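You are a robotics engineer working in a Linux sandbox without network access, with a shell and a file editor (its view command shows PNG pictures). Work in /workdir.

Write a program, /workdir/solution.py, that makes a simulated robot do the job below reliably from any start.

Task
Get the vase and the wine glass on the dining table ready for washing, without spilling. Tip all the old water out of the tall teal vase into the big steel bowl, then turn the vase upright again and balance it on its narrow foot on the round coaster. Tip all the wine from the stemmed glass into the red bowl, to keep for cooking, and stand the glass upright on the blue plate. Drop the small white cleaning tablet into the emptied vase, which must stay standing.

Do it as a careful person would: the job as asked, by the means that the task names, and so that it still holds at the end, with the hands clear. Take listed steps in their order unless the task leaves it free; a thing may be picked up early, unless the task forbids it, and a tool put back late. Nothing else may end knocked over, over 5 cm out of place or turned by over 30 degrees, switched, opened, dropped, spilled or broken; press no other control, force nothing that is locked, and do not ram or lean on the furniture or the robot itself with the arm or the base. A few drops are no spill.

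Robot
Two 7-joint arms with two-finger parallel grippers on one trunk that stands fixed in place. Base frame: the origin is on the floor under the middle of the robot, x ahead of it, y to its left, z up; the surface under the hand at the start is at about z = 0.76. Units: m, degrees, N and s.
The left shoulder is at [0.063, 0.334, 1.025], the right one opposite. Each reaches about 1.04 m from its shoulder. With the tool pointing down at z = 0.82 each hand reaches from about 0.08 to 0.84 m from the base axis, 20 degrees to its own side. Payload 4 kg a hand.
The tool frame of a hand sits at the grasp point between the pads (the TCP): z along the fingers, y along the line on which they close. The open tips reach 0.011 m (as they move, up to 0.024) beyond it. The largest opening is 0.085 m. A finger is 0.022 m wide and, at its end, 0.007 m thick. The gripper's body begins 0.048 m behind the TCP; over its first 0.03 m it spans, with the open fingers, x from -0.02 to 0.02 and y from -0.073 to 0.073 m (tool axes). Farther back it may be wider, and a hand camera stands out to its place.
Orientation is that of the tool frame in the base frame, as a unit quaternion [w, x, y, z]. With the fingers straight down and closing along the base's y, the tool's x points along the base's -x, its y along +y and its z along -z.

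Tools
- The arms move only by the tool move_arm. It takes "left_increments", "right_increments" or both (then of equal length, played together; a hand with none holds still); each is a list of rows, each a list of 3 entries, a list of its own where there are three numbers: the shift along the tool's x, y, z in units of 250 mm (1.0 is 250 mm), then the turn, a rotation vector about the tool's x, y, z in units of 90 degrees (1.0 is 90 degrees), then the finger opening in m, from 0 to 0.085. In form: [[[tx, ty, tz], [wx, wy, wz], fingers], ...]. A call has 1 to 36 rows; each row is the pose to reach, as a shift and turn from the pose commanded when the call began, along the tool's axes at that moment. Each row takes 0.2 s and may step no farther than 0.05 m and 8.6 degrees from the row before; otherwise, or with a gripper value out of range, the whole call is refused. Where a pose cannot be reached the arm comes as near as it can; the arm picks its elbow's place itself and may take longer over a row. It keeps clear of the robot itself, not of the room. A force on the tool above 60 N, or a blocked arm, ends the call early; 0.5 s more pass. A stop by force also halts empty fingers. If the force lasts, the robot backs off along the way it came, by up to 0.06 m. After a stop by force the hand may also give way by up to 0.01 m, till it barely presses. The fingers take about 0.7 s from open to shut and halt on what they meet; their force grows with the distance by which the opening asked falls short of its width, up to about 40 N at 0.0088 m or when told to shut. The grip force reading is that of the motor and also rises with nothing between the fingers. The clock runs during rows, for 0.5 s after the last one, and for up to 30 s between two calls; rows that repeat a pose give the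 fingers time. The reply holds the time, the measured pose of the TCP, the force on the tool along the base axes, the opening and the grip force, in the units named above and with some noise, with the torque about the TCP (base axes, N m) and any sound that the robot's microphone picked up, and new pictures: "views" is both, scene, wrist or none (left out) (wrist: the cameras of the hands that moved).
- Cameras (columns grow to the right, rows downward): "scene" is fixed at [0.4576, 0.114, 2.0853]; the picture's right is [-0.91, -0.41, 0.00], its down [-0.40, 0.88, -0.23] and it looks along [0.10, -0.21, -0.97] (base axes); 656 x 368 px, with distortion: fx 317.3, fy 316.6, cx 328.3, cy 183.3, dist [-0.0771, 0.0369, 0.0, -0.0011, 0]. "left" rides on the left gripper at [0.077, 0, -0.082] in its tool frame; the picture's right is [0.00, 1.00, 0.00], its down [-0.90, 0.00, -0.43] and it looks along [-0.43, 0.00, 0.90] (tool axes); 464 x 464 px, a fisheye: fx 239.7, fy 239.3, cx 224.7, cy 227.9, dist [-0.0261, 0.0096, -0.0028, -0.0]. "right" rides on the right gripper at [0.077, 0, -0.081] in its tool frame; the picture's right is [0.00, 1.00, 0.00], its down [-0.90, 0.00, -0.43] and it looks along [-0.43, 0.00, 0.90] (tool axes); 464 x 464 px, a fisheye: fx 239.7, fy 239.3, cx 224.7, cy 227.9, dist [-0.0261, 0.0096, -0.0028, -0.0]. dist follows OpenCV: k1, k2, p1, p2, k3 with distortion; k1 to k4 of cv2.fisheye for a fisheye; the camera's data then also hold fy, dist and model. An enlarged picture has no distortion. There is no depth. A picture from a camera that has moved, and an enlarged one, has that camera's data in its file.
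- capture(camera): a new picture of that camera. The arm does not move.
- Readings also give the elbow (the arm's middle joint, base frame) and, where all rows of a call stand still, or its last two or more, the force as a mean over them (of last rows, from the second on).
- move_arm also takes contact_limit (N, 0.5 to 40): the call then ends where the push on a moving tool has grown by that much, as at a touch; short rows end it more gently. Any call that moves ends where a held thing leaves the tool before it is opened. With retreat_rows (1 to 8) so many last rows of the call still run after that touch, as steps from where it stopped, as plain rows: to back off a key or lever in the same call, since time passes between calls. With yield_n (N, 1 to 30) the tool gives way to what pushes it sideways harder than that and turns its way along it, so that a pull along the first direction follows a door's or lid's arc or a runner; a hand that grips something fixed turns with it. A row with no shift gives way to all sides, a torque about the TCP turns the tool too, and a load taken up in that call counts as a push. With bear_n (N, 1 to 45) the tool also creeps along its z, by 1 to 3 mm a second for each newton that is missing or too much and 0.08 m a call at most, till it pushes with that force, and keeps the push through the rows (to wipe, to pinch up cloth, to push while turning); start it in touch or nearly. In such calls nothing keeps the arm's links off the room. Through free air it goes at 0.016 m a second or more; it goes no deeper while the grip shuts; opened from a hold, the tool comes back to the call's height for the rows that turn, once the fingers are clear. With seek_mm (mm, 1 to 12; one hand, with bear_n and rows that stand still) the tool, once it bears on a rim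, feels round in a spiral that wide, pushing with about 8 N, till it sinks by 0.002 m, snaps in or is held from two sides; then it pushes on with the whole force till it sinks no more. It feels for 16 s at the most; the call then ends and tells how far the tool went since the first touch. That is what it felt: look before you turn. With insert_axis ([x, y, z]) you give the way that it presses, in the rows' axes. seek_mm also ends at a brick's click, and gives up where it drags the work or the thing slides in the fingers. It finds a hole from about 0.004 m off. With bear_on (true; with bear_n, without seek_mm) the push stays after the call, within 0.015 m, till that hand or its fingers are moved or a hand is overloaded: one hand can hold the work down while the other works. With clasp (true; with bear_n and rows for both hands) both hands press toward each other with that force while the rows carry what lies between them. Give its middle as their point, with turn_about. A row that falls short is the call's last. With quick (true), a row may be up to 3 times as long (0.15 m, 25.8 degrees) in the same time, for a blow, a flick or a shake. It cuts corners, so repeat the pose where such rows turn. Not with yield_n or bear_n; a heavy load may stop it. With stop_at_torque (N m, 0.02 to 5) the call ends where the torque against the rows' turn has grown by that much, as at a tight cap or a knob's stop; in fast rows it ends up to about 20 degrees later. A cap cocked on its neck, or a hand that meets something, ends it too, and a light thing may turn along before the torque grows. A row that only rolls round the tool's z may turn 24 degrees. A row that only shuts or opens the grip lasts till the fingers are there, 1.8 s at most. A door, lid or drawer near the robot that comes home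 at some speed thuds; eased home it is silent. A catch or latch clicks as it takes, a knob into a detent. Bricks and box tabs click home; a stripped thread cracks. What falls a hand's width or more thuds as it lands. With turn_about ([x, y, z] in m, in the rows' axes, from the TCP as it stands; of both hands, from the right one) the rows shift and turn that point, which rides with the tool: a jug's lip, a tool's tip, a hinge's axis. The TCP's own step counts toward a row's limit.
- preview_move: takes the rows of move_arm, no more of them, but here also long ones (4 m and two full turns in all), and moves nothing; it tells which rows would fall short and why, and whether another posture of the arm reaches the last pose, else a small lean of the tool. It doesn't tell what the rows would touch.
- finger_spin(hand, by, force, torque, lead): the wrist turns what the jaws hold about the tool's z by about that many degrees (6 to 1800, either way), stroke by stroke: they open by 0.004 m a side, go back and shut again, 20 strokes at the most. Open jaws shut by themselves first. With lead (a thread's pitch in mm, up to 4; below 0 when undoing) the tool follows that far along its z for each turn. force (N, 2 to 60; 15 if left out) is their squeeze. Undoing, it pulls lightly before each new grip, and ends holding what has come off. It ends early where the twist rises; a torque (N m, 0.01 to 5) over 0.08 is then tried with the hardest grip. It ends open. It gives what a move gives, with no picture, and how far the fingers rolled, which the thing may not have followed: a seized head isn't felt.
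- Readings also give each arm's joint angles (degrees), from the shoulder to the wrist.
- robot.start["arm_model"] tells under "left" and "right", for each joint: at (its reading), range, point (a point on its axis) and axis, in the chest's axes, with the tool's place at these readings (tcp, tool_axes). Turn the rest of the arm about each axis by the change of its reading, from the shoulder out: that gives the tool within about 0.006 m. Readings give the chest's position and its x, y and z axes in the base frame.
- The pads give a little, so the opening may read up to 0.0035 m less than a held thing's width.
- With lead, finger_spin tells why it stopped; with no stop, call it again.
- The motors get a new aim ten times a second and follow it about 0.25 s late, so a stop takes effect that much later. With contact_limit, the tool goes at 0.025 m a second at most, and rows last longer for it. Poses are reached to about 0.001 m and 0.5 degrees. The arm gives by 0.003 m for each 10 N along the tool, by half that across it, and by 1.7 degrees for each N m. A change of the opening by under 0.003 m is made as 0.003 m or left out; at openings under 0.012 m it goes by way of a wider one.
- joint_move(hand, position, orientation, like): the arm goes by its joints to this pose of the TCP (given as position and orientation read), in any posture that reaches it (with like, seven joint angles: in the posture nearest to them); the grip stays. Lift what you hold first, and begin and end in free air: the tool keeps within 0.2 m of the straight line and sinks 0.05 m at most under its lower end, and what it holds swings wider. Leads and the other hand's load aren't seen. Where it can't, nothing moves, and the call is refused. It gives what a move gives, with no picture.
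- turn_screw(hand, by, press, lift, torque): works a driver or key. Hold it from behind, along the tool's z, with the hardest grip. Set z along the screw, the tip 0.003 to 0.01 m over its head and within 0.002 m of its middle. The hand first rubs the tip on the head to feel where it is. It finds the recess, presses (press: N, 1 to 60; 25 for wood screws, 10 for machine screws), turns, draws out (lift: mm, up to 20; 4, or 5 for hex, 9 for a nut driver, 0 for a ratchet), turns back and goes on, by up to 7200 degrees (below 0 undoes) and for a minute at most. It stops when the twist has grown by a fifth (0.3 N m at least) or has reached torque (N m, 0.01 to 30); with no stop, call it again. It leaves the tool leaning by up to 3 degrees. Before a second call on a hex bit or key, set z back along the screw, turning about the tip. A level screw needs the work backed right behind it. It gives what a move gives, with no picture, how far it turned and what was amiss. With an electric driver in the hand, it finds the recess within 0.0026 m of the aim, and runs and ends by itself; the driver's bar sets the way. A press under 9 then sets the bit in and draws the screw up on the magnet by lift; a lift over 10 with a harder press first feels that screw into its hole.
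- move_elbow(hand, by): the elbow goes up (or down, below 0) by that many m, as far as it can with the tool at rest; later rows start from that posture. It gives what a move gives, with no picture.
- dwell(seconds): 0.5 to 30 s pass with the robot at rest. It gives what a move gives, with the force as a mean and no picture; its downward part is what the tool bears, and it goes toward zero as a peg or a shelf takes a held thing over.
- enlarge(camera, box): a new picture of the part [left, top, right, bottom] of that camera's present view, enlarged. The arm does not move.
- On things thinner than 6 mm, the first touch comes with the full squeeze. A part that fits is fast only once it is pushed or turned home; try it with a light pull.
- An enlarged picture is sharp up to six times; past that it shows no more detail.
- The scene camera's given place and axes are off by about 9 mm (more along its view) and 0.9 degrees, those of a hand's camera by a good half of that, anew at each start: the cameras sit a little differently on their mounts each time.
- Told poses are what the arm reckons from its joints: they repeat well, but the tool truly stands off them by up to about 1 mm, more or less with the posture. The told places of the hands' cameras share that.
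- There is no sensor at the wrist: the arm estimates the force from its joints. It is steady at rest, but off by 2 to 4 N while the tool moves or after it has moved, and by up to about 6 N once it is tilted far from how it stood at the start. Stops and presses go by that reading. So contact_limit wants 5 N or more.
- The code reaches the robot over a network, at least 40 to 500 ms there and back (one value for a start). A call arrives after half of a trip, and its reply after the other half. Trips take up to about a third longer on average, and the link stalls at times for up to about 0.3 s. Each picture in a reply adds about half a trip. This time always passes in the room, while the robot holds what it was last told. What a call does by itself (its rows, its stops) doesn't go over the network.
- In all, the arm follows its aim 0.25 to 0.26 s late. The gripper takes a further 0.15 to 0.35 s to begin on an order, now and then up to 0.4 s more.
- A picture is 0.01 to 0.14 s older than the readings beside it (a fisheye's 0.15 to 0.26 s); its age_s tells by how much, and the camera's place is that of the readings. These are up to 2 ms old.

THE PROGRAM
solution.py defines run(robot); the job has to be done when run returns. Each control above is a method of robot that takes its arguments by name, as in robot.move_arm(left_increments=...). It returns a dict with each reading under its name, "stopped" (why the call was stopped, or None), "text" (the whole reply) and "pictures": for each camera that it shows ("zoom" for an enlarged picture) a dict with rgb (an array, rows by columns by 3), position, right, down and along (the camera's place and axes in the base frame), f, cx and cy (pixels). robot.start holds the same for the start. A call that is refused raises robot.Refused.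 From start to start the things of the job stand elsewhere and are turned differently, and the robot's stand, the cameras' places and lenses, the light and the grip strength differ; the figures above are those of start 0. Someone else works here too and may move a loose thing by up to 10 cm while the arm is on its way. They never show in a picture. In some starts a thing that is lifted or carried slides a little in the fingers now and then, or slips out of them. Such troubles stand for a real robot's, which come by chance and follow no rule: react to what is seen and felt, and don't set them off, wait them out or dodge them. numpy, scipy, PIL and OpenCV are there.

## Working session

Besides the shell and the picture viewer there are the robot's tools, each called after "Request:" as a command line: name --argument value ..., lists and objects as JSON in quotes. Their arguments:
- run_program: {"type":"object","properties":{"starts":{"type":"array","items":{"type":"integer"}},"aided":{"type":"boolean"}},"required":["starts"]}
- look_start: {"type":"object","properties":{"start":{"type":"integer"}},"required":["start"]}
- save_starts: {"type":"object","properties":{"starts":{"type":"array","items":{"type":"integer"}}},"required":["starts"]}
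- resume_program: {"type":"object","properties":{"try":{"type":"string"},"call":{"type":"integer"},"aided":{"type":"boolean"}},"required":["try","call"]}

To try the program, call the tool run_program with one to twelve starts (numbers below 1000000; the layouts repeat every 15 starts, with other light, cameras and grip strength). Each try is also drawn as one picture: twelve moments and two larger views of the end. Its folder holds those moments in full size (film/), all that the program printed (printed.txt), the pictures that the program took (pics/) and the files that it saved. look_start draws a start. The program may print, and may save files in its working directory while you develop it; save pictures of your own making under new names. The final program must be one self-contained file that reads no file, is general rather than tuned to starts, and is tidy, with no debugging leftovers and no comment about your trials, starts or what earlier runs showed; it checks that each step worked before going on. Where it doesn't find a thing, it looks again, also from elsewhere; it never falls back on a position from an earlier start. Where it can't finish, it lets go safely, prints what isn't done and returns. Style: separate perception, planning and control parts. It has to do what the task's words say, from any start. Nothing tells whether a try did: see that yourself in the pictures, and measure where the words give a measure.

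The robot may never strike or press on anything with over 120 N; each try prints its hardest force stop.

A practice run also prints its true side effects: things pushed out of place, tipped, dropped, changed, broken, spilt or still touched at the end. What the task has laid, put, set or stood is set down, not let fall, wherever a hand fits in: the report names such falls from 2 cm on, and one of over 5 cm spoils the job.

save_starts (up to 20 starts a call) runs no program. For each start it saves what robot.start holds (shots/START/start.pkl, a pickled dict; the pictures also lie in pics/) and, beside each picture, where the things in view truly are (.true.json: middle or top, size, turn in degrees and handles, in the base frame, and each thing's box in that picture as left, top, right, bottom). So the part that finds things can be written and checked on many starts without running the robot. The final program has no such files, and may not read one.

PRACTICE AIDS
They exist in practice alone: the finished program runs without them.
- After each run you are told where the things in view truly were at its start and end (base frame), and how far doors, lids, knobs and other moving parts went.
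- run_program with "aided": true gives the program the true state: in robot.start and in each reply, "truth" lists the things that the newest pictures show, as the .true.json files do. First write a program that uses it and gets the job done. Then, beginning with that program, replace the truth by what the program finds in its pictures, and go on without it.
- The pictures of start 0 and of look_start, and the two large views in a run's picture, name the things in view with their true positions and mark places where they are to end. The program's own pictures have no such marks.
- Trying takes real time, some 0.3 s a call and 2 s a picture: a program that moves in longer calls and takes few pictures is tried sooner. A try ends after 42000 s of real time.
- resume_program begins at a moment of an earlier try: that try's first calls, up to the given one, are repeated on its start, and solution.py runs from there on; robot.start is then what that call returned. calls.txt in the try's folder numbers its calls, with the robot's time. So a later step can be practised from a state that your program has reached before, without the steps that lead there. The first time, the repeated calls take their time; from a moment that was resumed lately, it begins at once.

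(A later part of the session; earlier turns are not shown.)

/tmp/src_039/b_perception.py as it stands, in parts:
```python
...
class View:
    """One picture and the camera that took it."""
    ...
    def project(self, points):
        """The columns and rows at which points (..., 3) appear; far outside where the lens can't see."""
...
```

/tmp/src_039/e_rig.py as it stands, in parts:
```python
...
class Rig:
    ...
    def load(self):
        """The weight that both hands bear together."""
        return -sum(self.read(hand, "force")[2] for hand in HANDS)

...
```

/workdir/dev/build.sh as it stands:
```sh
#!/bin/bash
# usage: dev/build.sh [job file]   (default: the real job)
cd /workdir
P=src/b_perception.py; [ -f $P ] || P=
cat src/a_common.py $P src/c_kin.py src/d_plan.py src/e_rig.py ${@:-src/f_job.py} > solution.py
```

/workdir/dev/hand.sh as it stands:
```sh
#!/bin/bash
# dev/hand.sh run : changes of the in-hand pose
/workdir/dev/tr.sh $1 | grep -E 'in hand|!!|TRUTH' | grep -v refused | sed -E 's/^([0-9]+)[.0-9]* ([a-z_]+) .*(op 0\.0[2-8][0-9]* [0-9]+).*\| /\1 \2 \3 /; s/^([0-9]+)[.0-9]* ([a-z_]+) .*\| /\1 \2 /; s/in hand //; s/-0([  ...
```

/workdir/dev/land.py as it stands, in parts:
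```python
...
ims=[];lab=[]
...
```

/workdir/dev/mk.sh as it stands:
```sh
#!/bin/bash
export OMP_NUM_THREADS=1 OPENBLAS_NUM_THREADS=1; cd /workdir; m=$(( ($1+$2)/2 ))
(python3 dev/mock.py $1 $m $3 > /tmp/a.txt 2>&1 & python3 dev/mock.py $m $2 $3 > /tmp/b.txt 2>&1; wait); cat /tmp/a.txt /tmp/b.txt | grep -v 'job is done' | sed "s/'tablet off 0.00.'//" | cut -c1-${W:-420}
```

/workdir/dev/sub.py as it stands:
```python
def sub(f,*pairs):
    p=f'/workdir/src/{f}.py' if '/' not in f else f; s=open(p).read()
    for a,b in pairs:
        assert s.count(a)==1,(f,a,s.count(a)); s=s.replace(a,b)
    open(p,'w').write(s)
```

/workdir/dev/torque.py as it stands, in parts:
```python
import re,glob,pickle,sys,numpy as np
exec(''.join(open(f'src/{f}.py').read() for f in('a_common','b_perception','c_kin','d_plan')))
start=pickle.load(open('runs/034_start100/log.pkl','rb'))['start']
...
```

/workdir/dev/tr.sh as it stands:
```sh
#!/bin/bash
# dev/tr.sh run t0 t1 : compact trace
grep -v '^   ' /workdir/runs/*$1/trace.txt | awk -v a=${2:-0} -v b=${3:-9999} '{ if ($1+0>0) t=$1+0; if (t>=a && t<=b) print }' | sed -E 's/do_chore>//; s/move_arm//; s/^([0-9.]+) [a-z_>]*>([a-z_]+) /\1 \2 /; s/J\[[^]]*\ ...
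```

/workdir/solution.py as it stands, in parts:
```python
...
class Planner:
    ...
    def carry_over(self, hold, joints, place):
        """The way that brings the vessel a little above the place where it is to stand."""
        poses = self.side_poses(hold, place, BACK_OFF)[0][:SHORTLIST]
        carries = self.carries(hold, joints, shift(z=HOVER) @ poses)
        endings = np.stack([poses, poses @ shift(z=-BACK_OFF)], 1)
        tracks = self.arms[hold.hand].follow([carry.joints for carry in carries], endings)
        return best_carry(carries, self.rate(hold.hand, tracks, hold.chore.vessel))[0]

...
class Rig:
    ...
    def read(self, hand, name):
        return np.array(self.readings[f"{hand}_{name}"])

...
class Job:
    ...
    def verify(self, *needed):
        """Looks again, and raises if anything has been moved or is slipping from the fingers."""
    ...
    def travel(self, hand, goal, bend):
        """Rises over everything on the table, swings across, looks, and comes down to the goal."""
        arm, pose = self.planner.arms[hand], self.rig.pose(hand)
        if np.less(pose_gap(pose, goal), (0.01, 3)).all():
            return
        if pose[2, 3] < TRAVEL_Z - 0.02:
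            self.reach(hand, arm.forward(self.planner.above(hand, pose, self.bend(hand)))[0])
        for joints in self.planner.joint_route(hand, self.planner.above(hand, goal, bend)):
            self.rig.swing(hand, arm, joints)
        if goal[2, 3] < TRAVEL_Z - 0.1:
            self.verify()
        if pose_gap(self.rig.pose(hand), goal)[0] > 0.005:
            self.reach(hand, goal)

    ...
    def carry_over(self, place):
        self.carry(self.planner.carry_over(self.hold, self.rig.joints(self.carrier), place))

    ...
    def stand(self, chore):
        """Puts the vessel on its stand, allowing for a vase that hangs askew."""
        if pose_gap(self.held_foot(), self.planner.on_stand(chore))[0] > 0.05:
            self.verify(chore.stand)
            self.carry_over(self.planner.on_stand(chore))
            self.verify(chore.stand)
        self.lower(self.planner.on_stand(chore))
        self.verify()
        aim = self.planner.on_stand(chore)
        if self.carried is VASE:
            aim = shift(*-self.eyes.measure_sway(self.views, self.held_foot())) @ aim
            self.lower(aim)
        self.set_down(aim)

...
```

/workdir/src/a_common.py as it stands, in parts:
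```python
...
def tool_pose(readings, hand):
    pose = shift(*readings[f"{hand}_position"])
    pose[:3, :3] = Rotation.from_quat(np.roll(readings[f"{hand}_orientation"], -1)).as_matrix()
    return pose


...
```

Request:
run_program --starts '[10,70,85,42,43,44,45,46,47,48,49,50]' --aided true

```text
start 10: the program ran to its end; ended at 426 s after 204 calls; force stops 0; side effects: none; picture: runs/039_start10/film.png
truly, at the start (base frame, m): tall vase middle [0.649, 0.267, 0.905], turned 19.0 degrees; steel mixing bowl middle [0.805, -0.063, 0.822], turned 92.0 degrees; coaster middle [0.416, -0.062, 0.763], turned -146.0 degrees; wine glass middle [0.625, -0.216, 0.855], turned -177.0 degrees; popcorn bowl middle [0.826, -0.413, 0.806], turned 94.0 degrees; waffle plate middle [0.517, -0.423, 0.773], turned 123.0 degrees; dishwasher tablet middle [0.465, 0.221, 0.768], turned -119.0 degrees
truly, at the end (base frame, m): tall vase middle [0.415, -0.062, 0.912], turned -25.0 degrees; steel mixing bowl middle [0.805, -0.063, 0.822], turned 92.0 degrees; coaster middle [0.416, -0.062, 0.763], turned -146.0 degrees; wine glass middle [0.518, -0.419, 0.86], turned -171.0 degrees; popcorn bowl middle [0.826, -0.413, 0.806], turned 94.0 degrees; waffle plate middle [0.517, -0.423, 0.773], turned 123.0 degrees
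tablet seen to land True 0.69
The job is done.

start 70: the program ran to its end; ended at 366 s after 204 calls; force stops 0; side effects: none; picture: runs/039_start70/film.png
truly, at the start (base frame, m): tall vase middle [0.649, 0.267, 0.905], turned 19.0 degrees; steel mixing bowl middle [0.805, -0.063, 0.822], turned 92.0 degrees; coaster middle [0.416, -0.062, 0.763], turned -146.0 degrees; wine glass middle [0.625, -0.216, 0.855], turned -177.0 degrees; popcorn bowl middle [0.826, -0.413, 0.806], turned 94.0 degrees; waffle plate middle [0.517, -0.423, 0.773], turned 123.0 degrees; dishwasher tablet middle [0.465, 0.221, 0.768], turned -119.0 degrees
truly, at the end (base frame, m): tall vase middle [0.415, -0.06, 0.912], turned -31.0 degrees; steel mixing bowl middle [0.805, -0.063, 0.822], turned 92.0 degrees; coaster middle [0.416, -0.062, 0.763], turned -146.0 degrees; wine glass middle [0.515, -0.419, 0.86], turned 169.0 degrees; popcorn bowl middle [0.826, -0.413, 0.806], turned 94.0 degrees; waffle plate middle [0.517, -0.423, 0.773], turned 123.0 degrees; dishwasher tablet middle [0.422, -0.061, 0.783], turned -30.0 degrees
tablet seen to land True 0.62
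The job is done.

start 85: the program ran to its end; ended at 398 s after 206 calls; force stops 0; side effects: none; picture: runs/039_start85/film.png
truly, at the start (base frame, m): tall vase middle [0.649, 0.267, 0.905], turned 19.0 degrees; steel mixing bowl middle [0.805, -0.063, 0.822], turned 92.0 degrees; coaster middle [0.416, -0.062, 0.763], turned -146.0 degrees; wine glass middle [0.625, -0.216, 0.855], turned -177.0 degrees; popcorn bowl middle [0.826, -0.413, 0.806], turned 94.0 degrees; waffle plate middle [0.517, -0.423, 0.773], turned 123.0 degrees; dishwasher tablet middle [0.465, 0.221, 0.768], turned -119.0 degrees
truly, at the end (base frame, m): tall vase middle [0.415, -0.063, 0.912], turned -31.0 degrees; steel mixing bowl middle [0.805, -0.063, 0.822], turned 92.0 degrees; coaster middle [0.416, -0.062, 0.763], turned -146.0 degrees; wine glass middle [0.516, -0.421, 0.86], turned 173.0 degrees; popcorn bowl middle [0.826, -0.413, 0.806], turned 94.0 degrees; waffle plate middle [0.517, -0.423, 0.773], turned 123.0 degrees
tablet seen to land True 0.57
The job is done.

start 42: the program ran to its end; ended at 459 s after 221 calls; force stops 0; side effects: none; picture: runs/039_start42/film.png
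truly, at the start (base frame, m): tall vase middle [0.363, 0.187, 0.905], turned 158.0 degrees; steel mixing bowl middle [0.711, -0.131, 0.822], turned -3.0 degrees; coaster middle [0.325, -0.055, 0.763], turned 14.0 degrees; wine glass middle [0.453, -0.167, 0.855], turned -65.0 degrees; popcorn bowl middle [0.752, -0.436, 0.806], turned 177.0 degrees; waffle plate middle [0.46, -0.356, 0.773], turned 91.0 degrees; dishwasher tablet middle [0.692, 0.287, 0.768], turned 107.0 degrees
truly, at the end (base frame, m): tall vase middle [0.328, -0.06, 0.912], turned 139.0 degrees; steel mixing bowl middle [0.711, -0.131, 0.822], turned -3.0 degrees; coaster middle [0.325, -0.055, 0.763], turned 14.0 degrees; wine glass middle [0.458, -0.354, 0.86], turned -90.0 degrees; popcorn bowl middle [0.752, -0.436, 0.806], turned 177.0 degrees; waffle plate middle [0.46, -0.356, 0.773], turned 91.0 degrees
A step did not work: the tablet has been moved
tablet seen to land True 0.68
The job is done.

start 43: the program ran to its end; ended at 459 s after 207 calls; force stops 0; side effects: none; picture: runs/039_start43/film.png
truly, at the start (base frame, m): tall vase middle [0.459, 0.176, 0.905], turned -175.0 degrees; steel mixing bowl middle [0.761, 0.036, 0.822], turned 79.0 degrees; coaster middle [0.456, -0.07, 0.763], turned -120.0 degrees; wine glass middle [0.489, -0.236, 0.855], turned -122.0 degrees; popcorn bowl middle [0.803, -0.314, 0.806], turned -175.0 degrees; waffle plate middle [0.547, -0.451, 0.773], turned -172.0 degrees; dishwasher tablet middle [0.636, 0.269, 0.768], turned 40.0 degrees
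truly, at the end (base frame, m): tall vase middle [0.459, -0.073, 0.912], turned 55.0 degrees; steel mixing bowl middle [0.761, 0.036, 0.822], turned 79.0 degrees; coaster middle [0.456, -0.07, 0.763], turned -120.0 degrees; wine glass middle [0.547, -0.449, 0.86], turned -146.0 degrees; popcorn bowl middle [0.803, -0.314, 0.806], turned -175.0 degrees; waffle plate middle [0.547, -0.451, 0.773], turned -172.0 degrees; dishwasher tablet middle [0.46, -0.073, 0.783], turned -26.0 degrees
tablet seen to land True 0.78
The job is done.

start 44: the program ran to its end; ended at 391 s after 209 calls; force stops 0; side effects: none; picture: runs/039_start44/film.png
truly, at the start (base frame, m): tall vase middle [0.635, 0.2, 0.905], turned -34.0 degrees; steel mixing bowl middle [0.747, -0.106, 0.822], turned 91.0 degrees; coaster middle [0.487, -0.113, 0.763], turned 58.0 degrees; wine glass middle [0.494, -0.243, 0.855], turned -105.0 degrees; popcorn bowl middle [0.707, -0.515, 0.806], turned 89.0 degrees; waffle plate middle [0.432, -0.446, 0.773], turned 32.0 degrees; dishwasher tablet middle [0.416, 0.122, 0.768], turned 124.0 degrees
truly, at the end (base frame, m): tall vase middle [0.485, -0.117, 0.912], turned -99.0 degrees; steel mixing bowl middle [0.747, -0.106, 0.822], turned 91.0 degrees; coaster middle [0.487, -0.113, 0.763], turned 58.0 degrees; wine glass middle [0.432, -0.441, 0.86], turned -135.0 degrees; popcorn bowl middle [0.707, -0.515, 0.806], turned 89.0 degrees; waffle plate middle [0.432, -0.446, 0.773], turned 32.0 degrees
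tablet seen to land True 0.81
The job is done.

start 45: the program ran to its end; ended at 496 s after 256 calls; force stops 0; side effects: none; picture: runs/039_start45/film.png
truly, at the start (base frame, m): tall vase middle [0.386, 0.092, 0.905], turned 103.0 degrees; steel mixing bowl middle [0.734, -0.052, 0.822], turned -88.0 degrees; coaster middle [0.422, -0.097, 0.763], turned -13.0 degrees; wine glass middle [0.548, -0.253, 0.855], turned 44.0 degrees; popcorn bowl middle [0.779, -0.435, 0.806], turned 179.0 degrees; waffle plate middle [0.524, -0.475, 0.773], turned -161.0 degrees; dishwasher tablet middle [0.443, 0.321, 0.768], turned -73.0 degrees
truly, at the end (base frame, m): tall vase middle [0.421, -0.096, 0.912], turned -14.0 degrees; steel mixing bowl middle [0.734, -0.052, 0.822], turned -88.0 degrees; coaster middle [0.422, -0.097, 0.763], turned -13.0 degrees; wine glass middle [0.522, -0.472, 0.86], turned 33.0 degrees; popcorn bowl middle [0.779, -0.435, 0.806], turned 179.0 degrees; waffle plate middle [0.524, -0.475, 0.773], turned -161.0 degrees
A step did not work: stopped in row 5 (left hand): the held thing left the tool; the commanded pose is now the measured one
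tablet seen to land True 0.87
The job is done.

start 46: the program ran to its end; ended at 398 s after 201 calls; force stops 0; side effects: none; picture: runs/039_start46/film.png
truly, at the start (base frame, m): tall vase middle [0.671, 0.239, 0.905], turned 179.0 degrees; steel mixing bowl middle [0.638, -0.078, 0.822], turned 0.0 degrees; coaster middle [0.411, 0.03, 0.763], turned 124.0 degrees; wine glass middle [0.577, -0.305, 0.855], turned -52.0 degrees; popcorn bowl middle [0.81, -0.378, 0.806], turned -99.0 degrees; waffle plate middle [0.559, -0.485, 0.773], turned 179.0 degrees; dishwasher tablet middle [0.431, 0.183, 0.768], turned 25.0 degrees
truly, at the end (base frame, m): tall vase middle [0.413, 0.025, 0.912], turned 124.0 degrees; steel mixing bowl middle [0.638, -0.078, 0.822], turned 0.0 degrees; coaster middle [0.412, 0.03, 0.763], turned 124.0 degrees; wine glass middle [0.558, -0.482, 0.86], turned -60.0 degrees; popcorn bowl middle [0.81, -0.378, 0.806], turned -99.0 degrees; waffle plate middle [0.559, -0.485, 0.773], turned 179.0 degrees
tablet seen to land True 0.6
The job is done.

start 47: the program ran to its end; ended at 440 s after 211 calls; force stops 0; side effects: none; picture: runs/039_start47/film.png
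truly, at the start (base frame, m): tall vase middle [0.511, 0.016, 0.905], turned -171.0 degrees; steel mixing bowl middle [0.728, -0.167, 0.822], turned 87.0 degrees; coaster middle [0.322, -0.136, 0.763], turned -170.0 degrees; wine glass middle [0.399, -0.348, 0.855], turned 64.0 degrees; popcorn bowl middle [0.71, -0.566, 0.806], turned 4.0 degrees; waffle plate middle [0.388, -0.516, 0.773], turned -3.0 degrees; dishwasher tablet middle [0.671, 0.058, 0.768], turned -128.0 degrees
truly, at the end (base frame, m): tall vase middle [0.322, -0.142, 0.912], turned -61.0 degrees; steel mixing bowl middle [0.728, -0.167, 0.822], turned 87.0 degrees; coaster middle [0.322, -0.136, 0.763], turned -170.0 degrees; wine glass middle [0.388, -0.514, 0.86], turned 35.0 degrees; popcorn bowl middle [0.71, -0.566, 0.806], turned 4.0 degrees; waffle plate middle [0.388, -0.516, 0.773], turned -3.0 degrees
tablet seen to land True 0.84
The job is done.

start 48: the program ran to its end; ended at 406 s after 204 calls; force stops 0; side effects: none; picture: runs/039_start48/film.png
truly, at the start (base frame, m): tall vase middle [0.686, 0.228, 0.905], turned 20.0 degrees; steel mixing bowl middle [0.682, -0.003, 0.822], turned -88.0 degrees; coaster middle [0.444, 0.025, 0.763], turned 107.0 degrees; wine glass middle [0.718, -0.203, 0.855], turned -19.0 degrees; popcorn bowl middle [0.809, -0.381, 0.806], turned 19.0 degrees; waffle plate middle [0.512, -0.451, 0.773], turned -59.0 degrees; dishwasher tablet middle [0.708, 0.335, 0.768], turned -179.0 degrees
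truly, at the end (base frame, m): tall vase middle [0.446, 0.028, 0.912], turned -106.0 degrees; steel mixing bowl middle [0.682, -0.003, 0.822], turned -88.0 degrees; coaster middle [0.444, 0.025, 0.763], turned 107.0 degrees; wine glass middle [0.51, -0.448, 0.86], turned -9.0 degrees; popcorn bowl middle [0.809, -0.381, 0.806], turned 19.0 degrees; waffle plate middle [0.512, -0.451, 0.773], turned -59.0 degrees; dishwasher tablet middle [0.45, 0.028, 0.783], turned 167.0 degrees
tablet seen to land True 0.95
The job is done.

start 49: the program ran to its end; ended at 529 s after 290 calls; force stops 0; side effects: none; picture: runs/039_start49/film.png
truly, at the start (base frame, m): tall vase middle [0.522, 0.041, 0.905], turned -135.0 degrees; steel mixing bowl middle [0.781, -0.153, 0.822], turned 89.0 degrees; coaster middle [0.526, -0.12, 0.763], turned 73.0 degrees; wine glass middle [0.547, -0.284, 0.855], turned 169.0 degrees; popcorn bowl middle [0.726, -0.508, 0.806], turned -102.0 degrees; waffle plate middle [0.45, -0.507, 0.773], turned 13.0 degrees; dishwasher tablet middle [0.582, 0.225, 0.768], turned 140.0 degrees
truly, at the end (base frame, m): tall vase middle [0.524, -0.121, 0.912], turned 111.0 degrees; steel mixing bowl middle [0.781, -0.153, 0.822], turned 89.0 degrees; coaster middle [0.526, -0.12, 0.763], turned 73.0 degrees; wine glass middle [0.452, -0.504, 0.86], turned 144.0 degrees; popcorn bowl middle [0.726, -0.508, 0.806], turned -102.0 degrees; waffle plate middle [0.45, -0.507, 0.773], turned 13.0 degrees; dishwasher tablet middle [0.542, -0.131, 0.783], turned -121.0 degrees
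A step did not work: found no coaster
A step did not work: stopped in row 1 (left hand): the held thing left the tool; the commanded pose is now the measured one
tablet seen to land True 0.92
The job is done.

start 50: the program ran to its end; ended at 383 s after 210 calls; force stops 0; side effects: none; picture: runs/039_start50/film.png
truly, at the start (base frame, m): tall vase middle [0.657, 0.128, 0.905], turned -87.0 degrees; steel mixing bowl middle [0.733, -0.167, 0.822], turned 88.0 degrees; coaster middle [0.497, -0.189, 0.763], turned -9.0 degrees; wine glass middle [0.402, -0.309, 0.855], turned 78.0 degrees; popcorn bowl middle [0.691, -0.55, 0.806], turned -26.0 degrees; waffle plate middle [0.409, -0.486, 0.773], turned -171.0 degrees; dishwasher tablet middle [0.526, 0.097, 0.768], turned 61.0 degrees
truly, at the end (base frame, m): tall vase middle [0.498, -0.188, 0.912], turned -24.0 degrees; steel mixing bowl middle [0.733, -0.167, 0.822], turned 88.0 degrees; coaster middle [0.497, -0.189, 0.763], turned -9.0 degrees; wine glass middle [0.409, -0.487, 0.86], turned 47.0 degrees; popcorn bowl middle [0.691, -0.55, 0.806], turned -26.0 degrees; waffle plate middle [0.409, -0.486, 0.773], turned -171.0 degrees; dishwasher tablet middle [0.507, -0.205, 0.783], turned -55.0 degrees
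tablet seen to land True 0.69
The job is done.
```

```bash
cd /workdir; rm -rf /tmp/src_039; cp -r src /tmp/src_039; grep -n "find coaster" runs/039_start49/trace.txt | cut -c1-150 | head -50; dev/hand.sh 039_start49; echo; dev/hand.sh 039_start45 | grep -B4 -A4 "left the"
```

```text
18:   find coaster [0, 1, 2, 3, 4, 5, 6, 7] [ 0.524 -0.12   0.76 ] err [-2.  0.  0.]
27:   find coaster [8, 9, 10] [ 0.524 -0.12   0.76 ] err [-2.  0.  0.]
35:   find coaster [11, 12, 13] [ 0.524 -0.12   0.76 ] err [-2.  0.  0.]
43:   find coaster [14, 15, 16] [ 0.524 -0.12   0.76 ] err [-2.  0.  0.]
51:   find coaster [17, 18, 19] [ 0.524 -0.12   0.76 ] err [-2.  0.  0.]
61:   find coaster [20, 21, 22] [ 0.524 -0.12   0.76 ] err [-2.  0.  0.]
70:   find coaster [23, 24, 25] None 
79:   find coaster [26, 27, 28] None 
88:   find coaster [29, 30, 31] None 
100:   find coaster [32, 33, 34] None 
116:   find coaster [35, 36, 37] None 
121:   find coaster [35, 36, 37, 38] None 
127:   find coaster [35, 36, 37, 38, 39] None 
133:   find coaster [35, 36, 37, 38, 39] None 
138:   find coaster [40, 41, 42] None 
154:   find coaster [43, 44, 45] [ 0.524 -0.12   0.76 ] err [-2.  0.  0.]
163:   find coaster [46, 47, 48] [ 0.524 -0.12   0.76 ] err [-2.  0.  0.]
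171:   find coaster [49, 50, 51] [ 0.524 -0.12   0.76 ] err [-2.  0.  0.]
179:   find coaster [52, 53, 54] [ 0.524 -0.12   0.76 ] err [-2.  0.  0.]
187:   find coaster [55, 56, 57] [ 0.524 -0.12   0.76 ] err [-2.  0.  0.]
197:   find coaster [58, 59, 60] [ 0.524 -0.12   0.76 ] err [-2.  0.  0.]
207:   find coaster [61, 62, 63] [ 0.524 -0.12   0.76 ] err [-2.  0.  0.]
215:   find coaster [64, 65, 66] None 
233:   find coaster [67, 68, 69] [ 0.524 -0.12   0.76 ] err [-2.  0.  0.]
325:   find coaster [104, 105, 106] [ 0.524 -0.12   0.76 ] err [-2.  0.  0.]
390:   find coaster [123, 124, 125] None 
458:   find coaster [148, 149, 150] None 
57 take op 0.0776 33 tilt 0 [-130 0 -1.]
59 take op 0.0776 33 tilt 0 [-129 0 -1.]
66 carry op 0.0776 33 tilt 0 [-129 1 -1.]
67 carry op 0.0776 34 tilt 0 [-129 0 -1.]
71 tip_out_with_help tilt 0 [-130 0 -1.]
82 travel tilt 0 [-129 0 -1.]
93 lay_fingers_on tilt 0 [-129 1 -1.]
98 tip_out op 0.0776 34 tilt 50 [-129 0 -2.]
104 tip_out op 0.0776 33 tilt 84 [-130 0 -3.]
109 tip_out op 0.0776 33 tilt 120 [-129 0 -3.]
112 drain tilt 120 [-129 0 -4.]
122 tip_out op 0.0763 34 tilt 0 [-128 0 -3.]
124 tip_out_with_help tilt 0 [-128 0 -2.]
128 reach tilt 0 [-128 0 -3.]
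158 travel op 0.0851 0 tilt 0 [-128 0 -2.]
185 carry op 0.0763 34 tilt 1 [-129 -1 -3.]
187 carry op 0.0763 33 tilt 0 [-129 -1 -4.]
190 lower op 0.0763 34 tilt 0 [-129 0 -3.]
 !! stopped in row 18 (right hand): the force on the tool changed by as much as was asked
194 set_down op 0.0763 33 tilt 0 [-129 -1 -3.]
240 take op 0.0779 33 tilt 0 [-130 0 0.]
248 carry op 0.0779 33 tilt 0 [-129 0 1.]
255 carry op 0.0779 33 tilt 1 [-130 -1 1.]
259 lower op 0.0779 33 tilt 0 [-129 -1 1.]
261 lower op 0.0779 33 tilt 0 [-129 -1 0.]
 !! stopped in row 17 (right hand): the force on the tool changed by as much as was asked
265 set_down op 0.0779 33 tilt 0 [-130 -1 0.]
316 take op 0.0724 33 tilt 0 [-19 0 -1.]
318 take op 0.0724 34 tilt 0 [-19 0 0.]
325 carry op 0.0724 33 tilt 0 [-18 0 -1.]
326 carry op 0.0724 34 tilt 0 [-19 0 0.]
331 tip_out op 0.0691 33 tilt 50 [-16 1 0.]
337 tip_out op 0.0691 33 tilt 87 [-16 0 0.]
342 tip_out op 0.0691 32 tilt 124 [-17 0 0.]
344 drain tilt 124 [-16 1 0.]
347 drain tilt 124 [-16 0 0.]
360 carry op 0.0691 32 tilt 1 [-16 1 0.]
362 carry op 0.0691 33 tilt 1 [-16 0 0.]
366 lower op 0.0691 32 tilt 0 [-16 0 0.]
 !! stopped in row 18 (right hand): the force on the tool changed by as much as was asked
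371 set_down op 0.0688 31 tilt 0 [-16 0 1.]
437 take op 0.0252 19 tilt 0 [1 -2 18.]
440 pick_tablet op 0.0232 1 tilt 0 [0 -1 98.]
 !! stopped in row 1 (left hand): the held thing left the tool
442 reach tilt 0 [0 -1 100.]
478 take op 0.0252 19 tilt 0 [1 -1 18.]
480 take op 0.0252 19 tilt 1 [2 -2 18.]
481 pick_tablet op 0.0252 19 tilt 1 [1 -2 19.]
485 reach op 0.0252 19 tilt 1 [1 -1 19.]
490 travel op 0.0252 19 tilt 30 [2 -1 18.]
492 reach op 0.0252 19 tilt 30 [2 0 18.]
495 close_in op 0.0252 19 tilt 30 [2 0 19.]
498 close_in op 0.0252 19 tilt 30 [3 0 18.]

319 set_down op 0.0696 24 tilt 0 [-16 0 -2.]
385 take op 0.0251 14 tilt 0 [0 1 18.]
387 take op 0.0251 14 tilt 0 [-1 1 18.]
389 pick_tablet op 0.0251 13 tilt 1 [0 1 18.]
 !! stopped in row 5 (left hand): the held thing left the tool
392 reach tilt 0 [2 1 212.]
442 take op 0.0251 13 tilt 0 [1 1 19.]
444 take op 0.0251 14 tilt 0 [1 1 18.]
446 pick_tablet op 0.0251 14 tilt 0 [1 1 19.]
```

```bash
cd /workdir && python3 - <<'E'
exec(open('dev/sub.py').read())
sub('f_job',("            self.verify(chore.stand)\n            self.carry_over(","            self.verify()\n            self.carry_over("))
E
grep -c "find coaster.*None" runs/039_*/trace.txt; grep -l "stand>verify>seek" runs/0[23]*/trace.txt; dev/mk.sh 0 6 2; dev/build.sh; awk 'length>120' solution.py; python3 -c "import solution"; rm -rf /tmp/src_040; cp -r src /tmp/src_040
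```

```text
runs/039_start10/trace.txt:3
runs/039_start42/trace.txt:4
runs/039_start43/trace.txt:4
runs/039_start44/trace.txt:5
runs/039_start45/trace.txt:10
runs/039_start46/trace.txt:1
runs/039_start47/trace.txt:5
runs/039_start48/trace.txt:4
runs/039_start49/trace.txt:12
runs/039_start50/trace.txt:5
runs/039_start70/trace.txt:6
runs/039_start85/trace.txt:6
runs/039_start45/trace.txt
runs/039_start49/trace.txt
A step did not work: the steel bowl has been moved
0 t 392 calls 103 pics 113 cpu 13 vase tilt 120 h 0.13/0.12/0.10 off 0.052 wine tilt 125 h 0.11/0.09/0.07 off 0.021 {} ['moved steel bowl in close_in', 'moved steel bowl in take_stock>clear_hands>park>travel', ]
A step did not work: the tablet has been moved
A step did not work: the red bowl has been moved
A step did not work: the steel bowl has been moved
1 t 404 calls 110 pics 137 cpu 18 vase tilt 120 h 0.25/0.20/0.13 off 0.071 wine tilt 125 h 0.11/0.09/0.07 off 0.021 {} ['moved tablet in close_in', 'moved red bowl in empty>carry', 'moved steel bowl in empty>carry', ]
2 t 382 calls 102 pics 107 cpu 12 vase tilt 120 h 0.10/0.09/0.08 off 0.073 wine tilt 125 h 0.11/0.09/0.07 off 0.021 {} []
3 t 363 calls 100 pics 107 cpu 12 vase tilt 120 h 0.10/0.09/0.08 off 0.052 wine tilt 125 h 0.11/0.09/0.07 off 0.021 {} []
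A step did not work: the red bowl has been moved
4 t 392 calls 103 pics 113 cpu 13 vase tilt 120 h 0.09/0.09/0.08 off 0.071 wine tilt 125 h 0.11/0.09/0.07 off 0.021 {} ['moved red bowl in empty>park>travel', ]
A step did not work: the tablet has been moved
A step did not work: the red bowl has been moved
5 t 395 calls 106 pics 119 cpu 16 vase tilt 120 h 0.11/0.09/0.08 off 0.053 wine tilt 125 h 0.11/0.09/0.07 off 0.021 {} ['moved tablet in close_in>travel', 'moved red bowl in empty>park>travel>reach', ]
```

Request:
run_program --starts '[108,109,110,111,112,113,114,115,116,117,118,119]'

```text
start 108: the program ran to its end; ended at 361 s after 204 calls; force stops 0; side effects: none; picture: runs/040_start108/film.png
truly, at the start (base frame, m): tall vase middle [0.686, 0.228, 0.905], turned 20.0 degrees; steel mixing bowl middle [0.682, -0.003, 0.822], turned -88.0 degrees; coaster middle [0.444, 0.025, 0.763], turned 107.0 degrees; wine glass middle [0.718, -0.203, 0.855], turned -19.0 degrees; popcorn bowl middle [0.809, -0.381, 0.806], turned 19.0 degrees; waffle plate middle [0.512, -0.451, 0.773], turned -59.0 degrees; dishwasher tablet middle [0.708, 0.335, 0.768], turned -179.0 degrees
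truly, at the end (base frame, m): tall vase middle [0.445, 0.029, 0.912], turned -108.0 degrees; steel mixing bowl middle [0.682, -0.003, 0.822], turned -88.0 degrees; coaster middle [0.444, 0.025, 0.763], turned 107.0 degrees; wine glass middle [0.51, -0.45, 0.86], turned -15.0 degrees; popcorn bowl middle [0.809, -0.381, 0.806], turned 19.0 degrees; waffle plate middle [0.512, -0.451, 0.773], turned -59.0 degrees
The job is done.

start 109: the program ran to its end; ended at 390 s after 209 calls; force stops 0; side effects: none; picture: runs/040_start109/film.png
truly, at the start (base frame, m): tall vase middle [0.522, 0.041, 0.905], turned -135.0 degrees; steel mixing bowl middle [0.781, -0.153, 0.822], turned 89.0 degrees; coaster middle [0.526, -0.12, 0.763], turned 73.0 degrees; wine glass middle [0.547, -0.284, 0.855], turned 169.0 degrees; popcorn bowl middle [0.726, -0.508, 0.806], turned -102.0 degrees; waffle plate middle [0.45, -0.507, 0.773], turned 13.0 degrees; dishwasher tablet middle [0.582, 0.225, 0.768], turned 140.0 degrees
truly, at the end (base frame, m): tall vase middle [0.533, -0.127, 0.912], turned -169.0 degrees; steel mixing bowl middle [0.781, -0.153, 0.822], turned 89.0 degrees; coaster middle [0.526, -0.12, 0.763], turned 73.0 degrees; wine glass middle [0.449, -0.504, 0.86], turned 143.0 degrees; popcorn bowl middle [0.726, -0.508, 0.806], turned -102.0 degrees; waffle plate middle [0.45, -0.507, 0.773], turned 13.0 degrees
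The job is done.

start 110: the program ran to its end; ended at 449 s after 210 calls; force stops 0; side effects: none; picture: runs/040_start110/film.png
truly, at the start (base frame, m): tall vase middle [0.657, 0.128, 0.905], turned -87.0 degrees; steel mixing bowl middle [0.733, -0.167, 0.822], turned 88.0 degrees; coaster middle [0.497, -0.188, 0.763], turned -9.0 degrees; wine glass middle [0.402, -0.309, 0.855], turned 78.0 degrees; popcorn bowl middle [0.691, -0.55, 0.806], turned -26.0 degrees; waffle plate middle [0.41, -0.486, 0.773], turned -171.0 degrees; dishwasher tablet middle [0.526, 0.098, 0.768], turned 61.0 degrees
truly, at the end (base frame, m): tall vase middle [0.495, -0.183, 0.912], turned -25.0 degrees; steel mixing bowl middle [0.733, -0.167, 0.822], turned 88.0 degrees; coaster middle [0.497, -0.188, 0.763], turned -9.0 degrees; wine glass middle [0.41, -0.484, 0.86], turned 48.0 degrees; popcorn bowl middle [0.691, -0.55, 0.806], turned -26.0 degrees; waffle plate middle [0.41, -0.486, 0.773], turned -171.0 degrees
The job is done.

start 111: the program ran to its end; ended at 449 s after 229 calls; force stops 0; side effects: none; picture: runs/040_start111/film.png
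truly, at the start (base frame, m): tall vase middle [0.379, 0.238, 0.905], turned -84.0 degrees; steel mixing bowl middle [0.782, -0.052, 0.822], turned 91.0 degrees; coaster middle [0.539, -0.068, 0.763], turned 141.0 degrees; wine glass middle [0.485, -0.248, 0.855], turned 84.0 degrees; popcorn bowl middle [0.736, -0.409, 0.806], turned -6.0 degrees; waffle plate middle [0.479, -0.418, 0.773], turned 96.0 degrees; dishwasher tablet middle [0.584, 0.337, 0.768], turned -48.0 degrees
truly, at the end (base frame, m): tall vase middle [0.538, -0.066, 0.912], turned -144.0 degrees; steel mixing bowl middle [0.782, -0.052, 0.822], turned 91.0 degrees; coaster middle [0.539, -0.068, 0.763], turned 141.0 degrees; wine glass middle [0.478, -0.414, 0.86], turned 54.0 degrees; popcorn bowl middle [0.736, -0.409, 0.806], turned -6.0 degrees; waffle plate middle [0.479, -0.418, 0.773], turned 96.0 degrees; dishwasher tablet middle [0.557, -0.068, 0.783], turned -1.0 degrees
The job is done.

start 112: the program ran to its end; ended at 509 s after 285 calls; force stops 0; side effects: none; picture: runs/040_start112/film.png
truly, at the start (base frame, m): tall vase middle [0.497, 0.257, 0.905], turned 140.0 degrees; steel mixing bowl middle [0.742, -0.134, 0.822], turned -87.0 degrees; coaster middle [0.409, -0.091, 0.763], turned -107.0 degrees; wine glass middle [0.466, -0.219, 0.855], turned -151.0 degrees; popcorn bowl middle [0.762, -0.451, 0.806], turned -92.0 degrees; waffle plate middle [0.442, -0.421, 0.773], turned -103.0 degrees; dishwasher tablet middle [0.645, 0.185, 0.768], turned 160.0 degrees
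truly, at the end (base frame, m): tall vase middle [0.408, -0.093, 0.912], turned -141.0 degrees; steel mixing bowl middle [0.742, -0.134, 0.822], turned -87.0 degrees; coaster middle [0.409, -0.091, 0.763], turned -107.0 degrees; wine glass middle [0.442, -0.417, 0.86], turned -166.0 degrees; popcorn bowl middle [0.762, -0.451, 0.806], turned -92.0 degrees; waffle plate middle [0.442, -0.421, 0.773], turned -103.0 degrees; dishwasher tablet middle [0.552, 0.05, 0.768], turned 156.0 degrees
A step did not work: the vase has slid too far to be tipped
A step did not work: stopped (left hand): the held thing left the tool; the commanded pose is now the measured one
The job is done.

start 113: the program ran to its end; ended at 393 s after 222 calls; force stops 0; side effects: none; picture: runs/040_start113/film.png
truly, at the start (base frame, m): tall vase middle [0.682, 0.105, 0.905], turned 41.0 degrees; steel mixing bowl middle [0.763, -0.149, 0.822], turned 89.0 degrees; coaster middle [0.512, 0.052, 0.763], turned -8.0 degrees; wine glass middle [0.411, -0.321, 0.855], turned -32.0 degrees; popcorn bowl middle [0.727, -0.429, 0.806], turned 89.0 degrees; waffle plate middle [0.504, -0.542, 0.773], turned -3.0 degrees; dishwasher tablet middle [0.467, 0.154, 0.768], turned -49.0 degrees
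truly, at the end (base frame, m): tall vase middle [0.51, 0.054, 0.912], turned -29.0 degrees; steel mixing bowl middle [0.763, -0.149, 0.822], turned 89.0 degrees; coaster middle [0.512, 0.052, 0.763], turned -8.0 degrees; wine glass middle [0.503, -0.54, 0.86], turned -50.0 degrees; popcorn bowl middle [0.727, -0.429, 0.806], turned 89.0 degrees; waffle plate middle [0.504, -0.542, 0.773], turned -3.0 degrees
The job is done.

start 114: the program ran to its end; ended at 516 s after 229 calls; force stops 0; side effects: none; picture: runs/040_start114/film.png
truly, at the start (base frame, m): tall vase middle [0.682, 0.224, 0.905], turned 26.0 degrees; steel mixing bowl middle [0.737, -0.073, 0.822], turned 89.0 degrees; coaster middle [0.399, -0.022, 0.763], turned 16.0 degrees; wine glass middle [0.481, -0.225, 0.855], turned 47.0 degrees; popcorn bowl middle [0.738, -0.34, 0.806], turned -5.0 degrees; waffle plate middle [0.401, -0.471, 0.773], turned -7.0 degrees; dishwasher tablet middle [0.452, 0.256, 0.768], turned 47.0 degrees
truly, at the end (base frame, m): tall vase middle [0.395, -0.024, 0.912], turned -124.0 degrees; steel mixing bowl middle [0.737, -0.073, 0.822], turned 89.0 degrees; coaster middle [0.399, -0.022, 0.763], turned 16.0 degrees; wine glass middle [0.4, -0.472, 0.86], turned 10.0 degrees; popcorn bowl middle [0.738, -0.34, 0.806], turned -5.0 degrees; waffle plate middle [0.401, -0.471, 0.773], turned -7.0 degrees
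A step did not work: the tablet does not show where it was
The job is done.

start 115: the program ran to its end; ended at 368 s after 204 calls; force stops 0; side effects: none; picture: runs/040_start115/film.png
truly, at the start (base frame, m): tall vase middle [0.649, 0.267, 0.905], turned 19.0 degrees; steel mixing bowl middle [0.805, -0.063, 0.822], turned 92.0 degrees; coaster middle [0.416, -0.062, 0.763], turned -146.0 degrees; wine glass middle [0.625, -0.216, 0.855], turned -177.0 degrees; popcorn bowl middle [0.826, -0.413, 0.806], turned 94.0 degrees; waffle plate middle [0.517, -0.423, 0.773], turned 123.0 degrees; dishwasher tablet middle [0.465, 0.221, 0.768], turned -119.0 degrees
truly, at the end (base frame, m): tall vase middle [0.413, -0.063, 0.912], turned -30.0 degrees; steel mixing bowl middle [0.805, -0.063, 0.822], turned 92.0 degrees; coaster middle [0.416, -0.062, 0.763], turned -146.0 degrees; wine glass middle [0.517, -0.421, 0.86], turned 168.0 degrees; popcorn bowl middle [0.826, -0.413, 0.806], turned 94.0 degrees; waffle plate middle [0.517, -0.423, 0.773], turned 123.0 degrees
The job is done.

start 116: the program ran to its end; ended at 411 s after 228 calls; force stops 0; side effects: none; picture: runs/040_start116/film.png
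truly, at the start (base frame, m): tall vase middle [0.451, 0.038, 0.905], turned 125.0 degrees; steel mixing bowl middle [0.797, -0.027, 0.822], turned 86.0 degrees; coaster middle [0.672, -0.252, 0.763], turned 100.0 degrees; wine glass middle [0.467, -0.264, 0.855], turned 168.0 degrees; popcorn bowl middle [0.725, -0.495, 0.806], turned 94.0 degrees; waffle plate middle [0.432, -0.516, 0.773], turned -104.0 degrees; dishwasher tablet middle [0.817, 0.236, 0.768], turned 177.0 degrees
truly, at the end (base frame, m): tall vase middle [0.672, -0.25, 0.912], turned 95.0 degrees; steel mixing bowl middle [0.797, -0.027, 0.822], turned 86.0 degrees; coaster middle [0.672, -0.252, 0.763], turned 100.0 degrees; wine glass middle [0.431, -0.513, 0.86], turned 122.0 degrees; popcorn bowl middle [0.725, -0.495, 0.806], turned 94.0 degrees; waffle plate middle [0.432, -0.516, 0.773], turned -104.0 degrees
The job is done.

start 117: the program ran to its end; ended at 381 s after 203 calls; force stops 0; side effects: none; picture: runs/040_start117/film.png
truly, at the start (base frame, m): tall vase middle [0.363, 0.187, 0.905], turned 158.0 degrees; steel mixing bowl middle [0.711, -0.131, 0.822], turned -3.0 degrees; coaster middle [0.325, -0.055, 0.763], turned 14.0 degrees; wine glass middle [0.453, -0.167, 0.855], turned -65.0 degrees; popcorn bowl middle [0.752, -0.436, 0.806], turned 177.0 degrees; waffle plate middle [0.46, -0.356, 0.773], turned 91.0 degrees; dishwasher tablet middle [0.692, 0.287, 0.768], turned 107.0 degrees
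truly, at the end (base frame, m): tall vase middle [0.325, -0.057, 0.912], turned 138.0 degrees; steel mixing bowl middle [0.711, -0.131, 0.822], turned -3.0 degrees; coaster middle [0.325, -0.055, 0.763], turned 14.0 degrees; wine glass middle [0.461, -0.35, 0.86], turned -85.0 degrees; popcorn bowl middle [0.752, -0.436, 0.806], turned 177.0 degrees; waffle plate middle [0.46, -0.356, 0.773], turned 91.0 degrees
The job is done.

start 118: the program ran to its end; ended at 432 s after 207 calls; force stops 0; side effects: none; picture: runs/040_start118/film.png
truly, at the start (base frame, m): tall vase middle [0.459, 0.176, 0.905], turned -175.0 degrees; steel mixing bowl middle [0.761, 0.036, 0.822], turned 79.0 degrees; coaster middle [0.456, -0.07, 0.763], turned -120.0 degrees; wine glass middle [0.489, -0.236, 0.855], turned -122.0 degrees; popcorn bowl middle [0.803, -0.314, 0.806], turned -175.0 degrees; waffle plate middle [0.547, -0.451, 0.773], turned -172.0 degrees; dishwasher tablet middle [0.636, 0.269, 0.768], turned 40.0 degrees
truly, at the end (base frame, m): tall vase middle [0.455, -0.075, 0.912], turned 55.0 degrees; steel mixing bowl middle [0.761, 0.036, 0.822], turned 79.0 degrees; coaster middle [0.456, -0.07, 0.763], turned -120.0 degrees; wine glass middle [0.547, -0.451, 0.86], turned -146.0 degrees; popcorn bowl middle [0.803, -0.314, 0.806], turned -175.0 degrees; waffle plate middle [0.547, -0.451, 0.773], turned -172.0 degrees; dishwasher tablet middle [0.459, -0.074, 0.783], turned -180.0 degrees
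The job is done.

start 119: the program ran to its end; ended at 434 s after 233 calls; force stops 0; side effects: none; picture: runs/040_start119/film.png
truly, at the start (base frame, m): tall vase middle [0.635, 0.2, 0.905], turned -34.0 degrees; steel mixing bowl middle [0.747, -0.106, 0.822], turned 91.0 degrees; coaster middle [0.487, -0.113, 0.763], turned 58.0 degrees; wine glass middle [0.494, -0.243, 0.855], turned -105.0 degrees; popcorn bowl middle [0.707, -0.515, 0.806], turned 89.0 degrees; waffle plate middle [0.432, -0.446, 0.773], turned 32.0 degrees; dishwasher tablet middle [0.416, 0.122, 0.768], turned 124.0 degrees
truly, at the end (base frame, m): tall vase middle [0.488, -0.112, 0.912], turned -99.0 degrees; steel mixing bowl middle [0.747, -0.106, 0.822], turned 91.0 degrees; coaster middle [0.487, -0.114, 0.763], turned 58.0 degrees; wine glass middle [0.432, -0.441, 0.86], turned -128.0 degrees; popcorn bowl middle [0.707, -0.515, 0.806], turned 89.0 degrees; waffle plate middle [0.432, -0.446, 0.773], turned 32.0 degrees
A step did not work: the tablet has been moved
The job is done.
```

```bash
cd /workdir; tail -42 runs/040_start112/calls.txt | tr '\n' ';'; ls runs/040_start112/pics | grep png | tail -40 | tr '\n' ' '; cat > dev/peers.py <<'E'
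"""python3 dev/peers.py out.png runs... : the views down the vase's neck"""
import sys,glob,json,cv2,numpy as np,re
rows=[]
for r in sys.argv[2:]:
    fs=sorted(glob.glob(f'runs/{r}/pics/*.png')); cams=[f.split('_')[-1][:-4] for f in fs]; ims=[]
    i=0
    while i<len(fs):
        if cams[i:i+3]==['left','right','scene']: i+=3; continue
        if i>20 and cams[i]!='scene':
            j=json.load(open(fs[i][:-4]+'.json')); 
            if 1.19<j['position'][2]<1.25 and j['along'][2]<-.85:
                im=cv2.imread(fs[i]); cv2.putText(im,r[4:]+' '+fs[i].split('/')[-1],(5,20),0,.6,(0,255,255),2); ims.append(im)
        i+=1
    rows.append(np.hstack((ims+[np.zeros((464,464,3),np.uint8)]*3)[:3]))
cv2.imwrite(sys.argv[1],np.vstack(rows))
E
python3 dev/peers.py /tmp/pe.png 040_start112 040_start114
```

```text
234 446.8 s joint_move;235 450.1 s joint_move;236 456.1 s joint_move;237 456.2 s capture;238 456.4 s capture;239 456.6 s capture;240 460.1 s move_arm;241 460.2 s capture;242 460.4 s capture;243 460.6 s capture;244 464.1 s move_arm;245 464.2 s capture;246 464.4 s capture;247 464.6 s capture;248 467.2 s move_arm;249 467.3 s capture;250 467.6 s capture;251 467.8 s capture;252 469.6 s move_arm;253 471.9 s move_arm;254 473.8 s move_arm;255 475.7 s move_arm;256 475.8 s capture;257 476.0 s capture;258 476.2 s capture;259 479.6 s move_arm;260 481.8 s joint_move;261 483.4 s dwell;262 485.3 s move_arm;263 489.7 s joint_move;264 491.4 s move_arm;265 491.5 s capture;266 491.7 s capture;267 491.9 s capture;268 498.8 s joint_move;269 500.5 s move_arm;270 500.6 s capture;271 502.3 s move_arm;272 508.8 s joint_move;273 508.9 s capture;274 509.1 s capture;275 509.3 s capture;227_scene.png 229_left.png 230_right.png 231_scene.png 238_right.png 239_left.png 240_right.png 241_scene.png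 244_left.png 245_right.png 246_scene.png 248_left.png 249_right.png 250_scene.png 256_left.png 257_right.png 258_scene.png 262_right.png 271_left.png 272_right.png 273_scene.png 275_left.png 276_right.png 277_scene.png 279_left.png 280_right.png 281_scene.png 283_left.png 284_right.png 285_scene.png 290_left.png 291_right.png 292_scene.png 299_left.png 300_right.png 301_scene.png 304_right.png 307_left.png 308_right.png 309_scene.png 
```

View /tmp/pe.png

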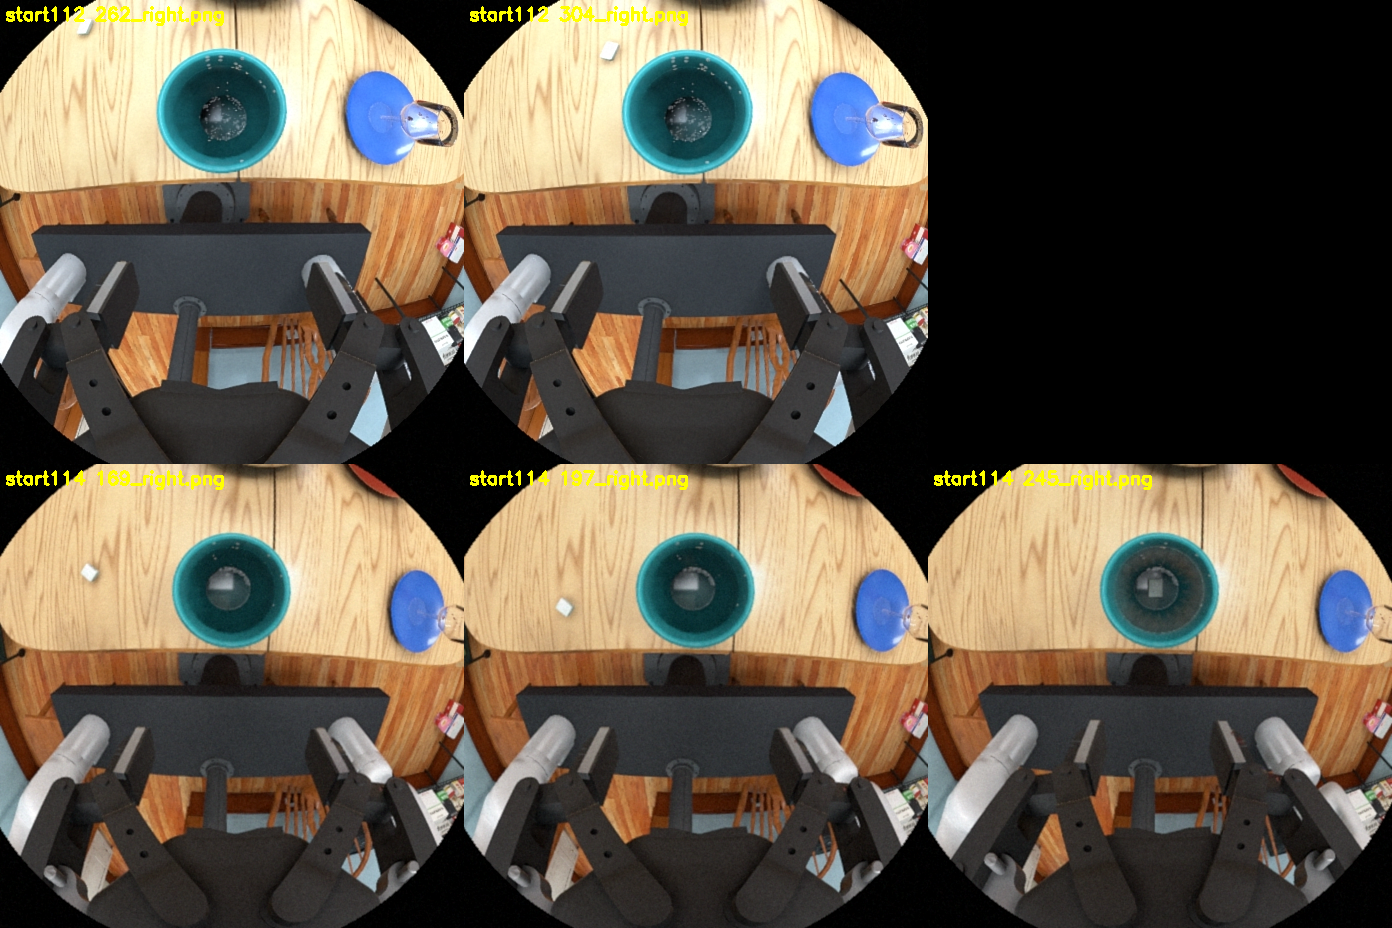

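```bash
cd /workdir && cat > dev/ev13.py <<'E'
import sys,glob,json,re
exec(''.join(open(f'src/{f}.py').read() for f in('a_common','b_perception')))
crops=[]
for r in sorted(glob.glob('runs/033_*')+glob.glob('runs/040_*')):
    fs=sorted(glob.glob(f'{r}/pics/*.png')); cams=[f.split('_')[-1][:-4] for f in fs]; i=0; got=[]
    while i<len(fs):
        if cams[i:i+3]==['left','right','scene']: i+=3; continue
        if i>20 and cams[i]!='scene':
            j=json.load(open(fs[i][:-4]+'.json'))
            if 1.19<j['position'][2]<1.25 and j['along'][2]<-.85:
                j['rgb']=cv2.imread(fs[i])[...,::-1]; j.setdefault('f',j.get('fx')); v=View(cams[i],j,{cams[i]:np.eye(4)})
                u,w=v.project(np.array([[*j['position'][:2],.78]])); u,w=int(u[0]),int(w[0])
                c=cv2.resize(np.pad(j['rgb'],((70,70),(70,70),(0,0)))[w:w+140,u:u+140,::-1],(210,210)); got.append(c)
        i+=1
    if got:
        cv2.putText(got[0],r[-3:],(3,16),0,.6,(0,0,255),2); crops+= [got[0],got[-1]]
crops+=[0*crops[0]]*(-len(crops)%8)
cv2.imwrite('/tmp/pe2.png',np.vstack([np.hstack(crops[i:i+8]) for i in range(0,len(crops),8)]))
E
python3 dev/ev13.py; grep -h "seen to land" runs/0[23]*/printed.txt | awk '{print $5,$6}' | sort | uniq -c | tr '\n' ';'
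```

```text
      1 False 0.07;      3 True ;      1 True 0.45;      1 True 0.54;      1 True 0.56;      1 True 0.57;      2 True 0.6;      1 True 0.62;      1 True 0.64;      2 True 0.65;      2 True 0.66;      2 True 0.67;      2 True 0.68;      3 True 0.69;      2 True 0.7;      2 True 0.72;      1 True 0.73;      2 True 0.74;      2 True 0.76;      2 True 0.77;      1 True 0.78;      3 True 0.79;      1 True 0.81;      1 True 0.83;      2 True 0.84;      1 True 0.85;      2 True 0.87;      1 True 0.88;      1 True 0.89;      1 True 0.9;      1 True 0.92;      1 True 0.95;      1 True 0.97;      1 True 0.99;      1 True 1.01;
```

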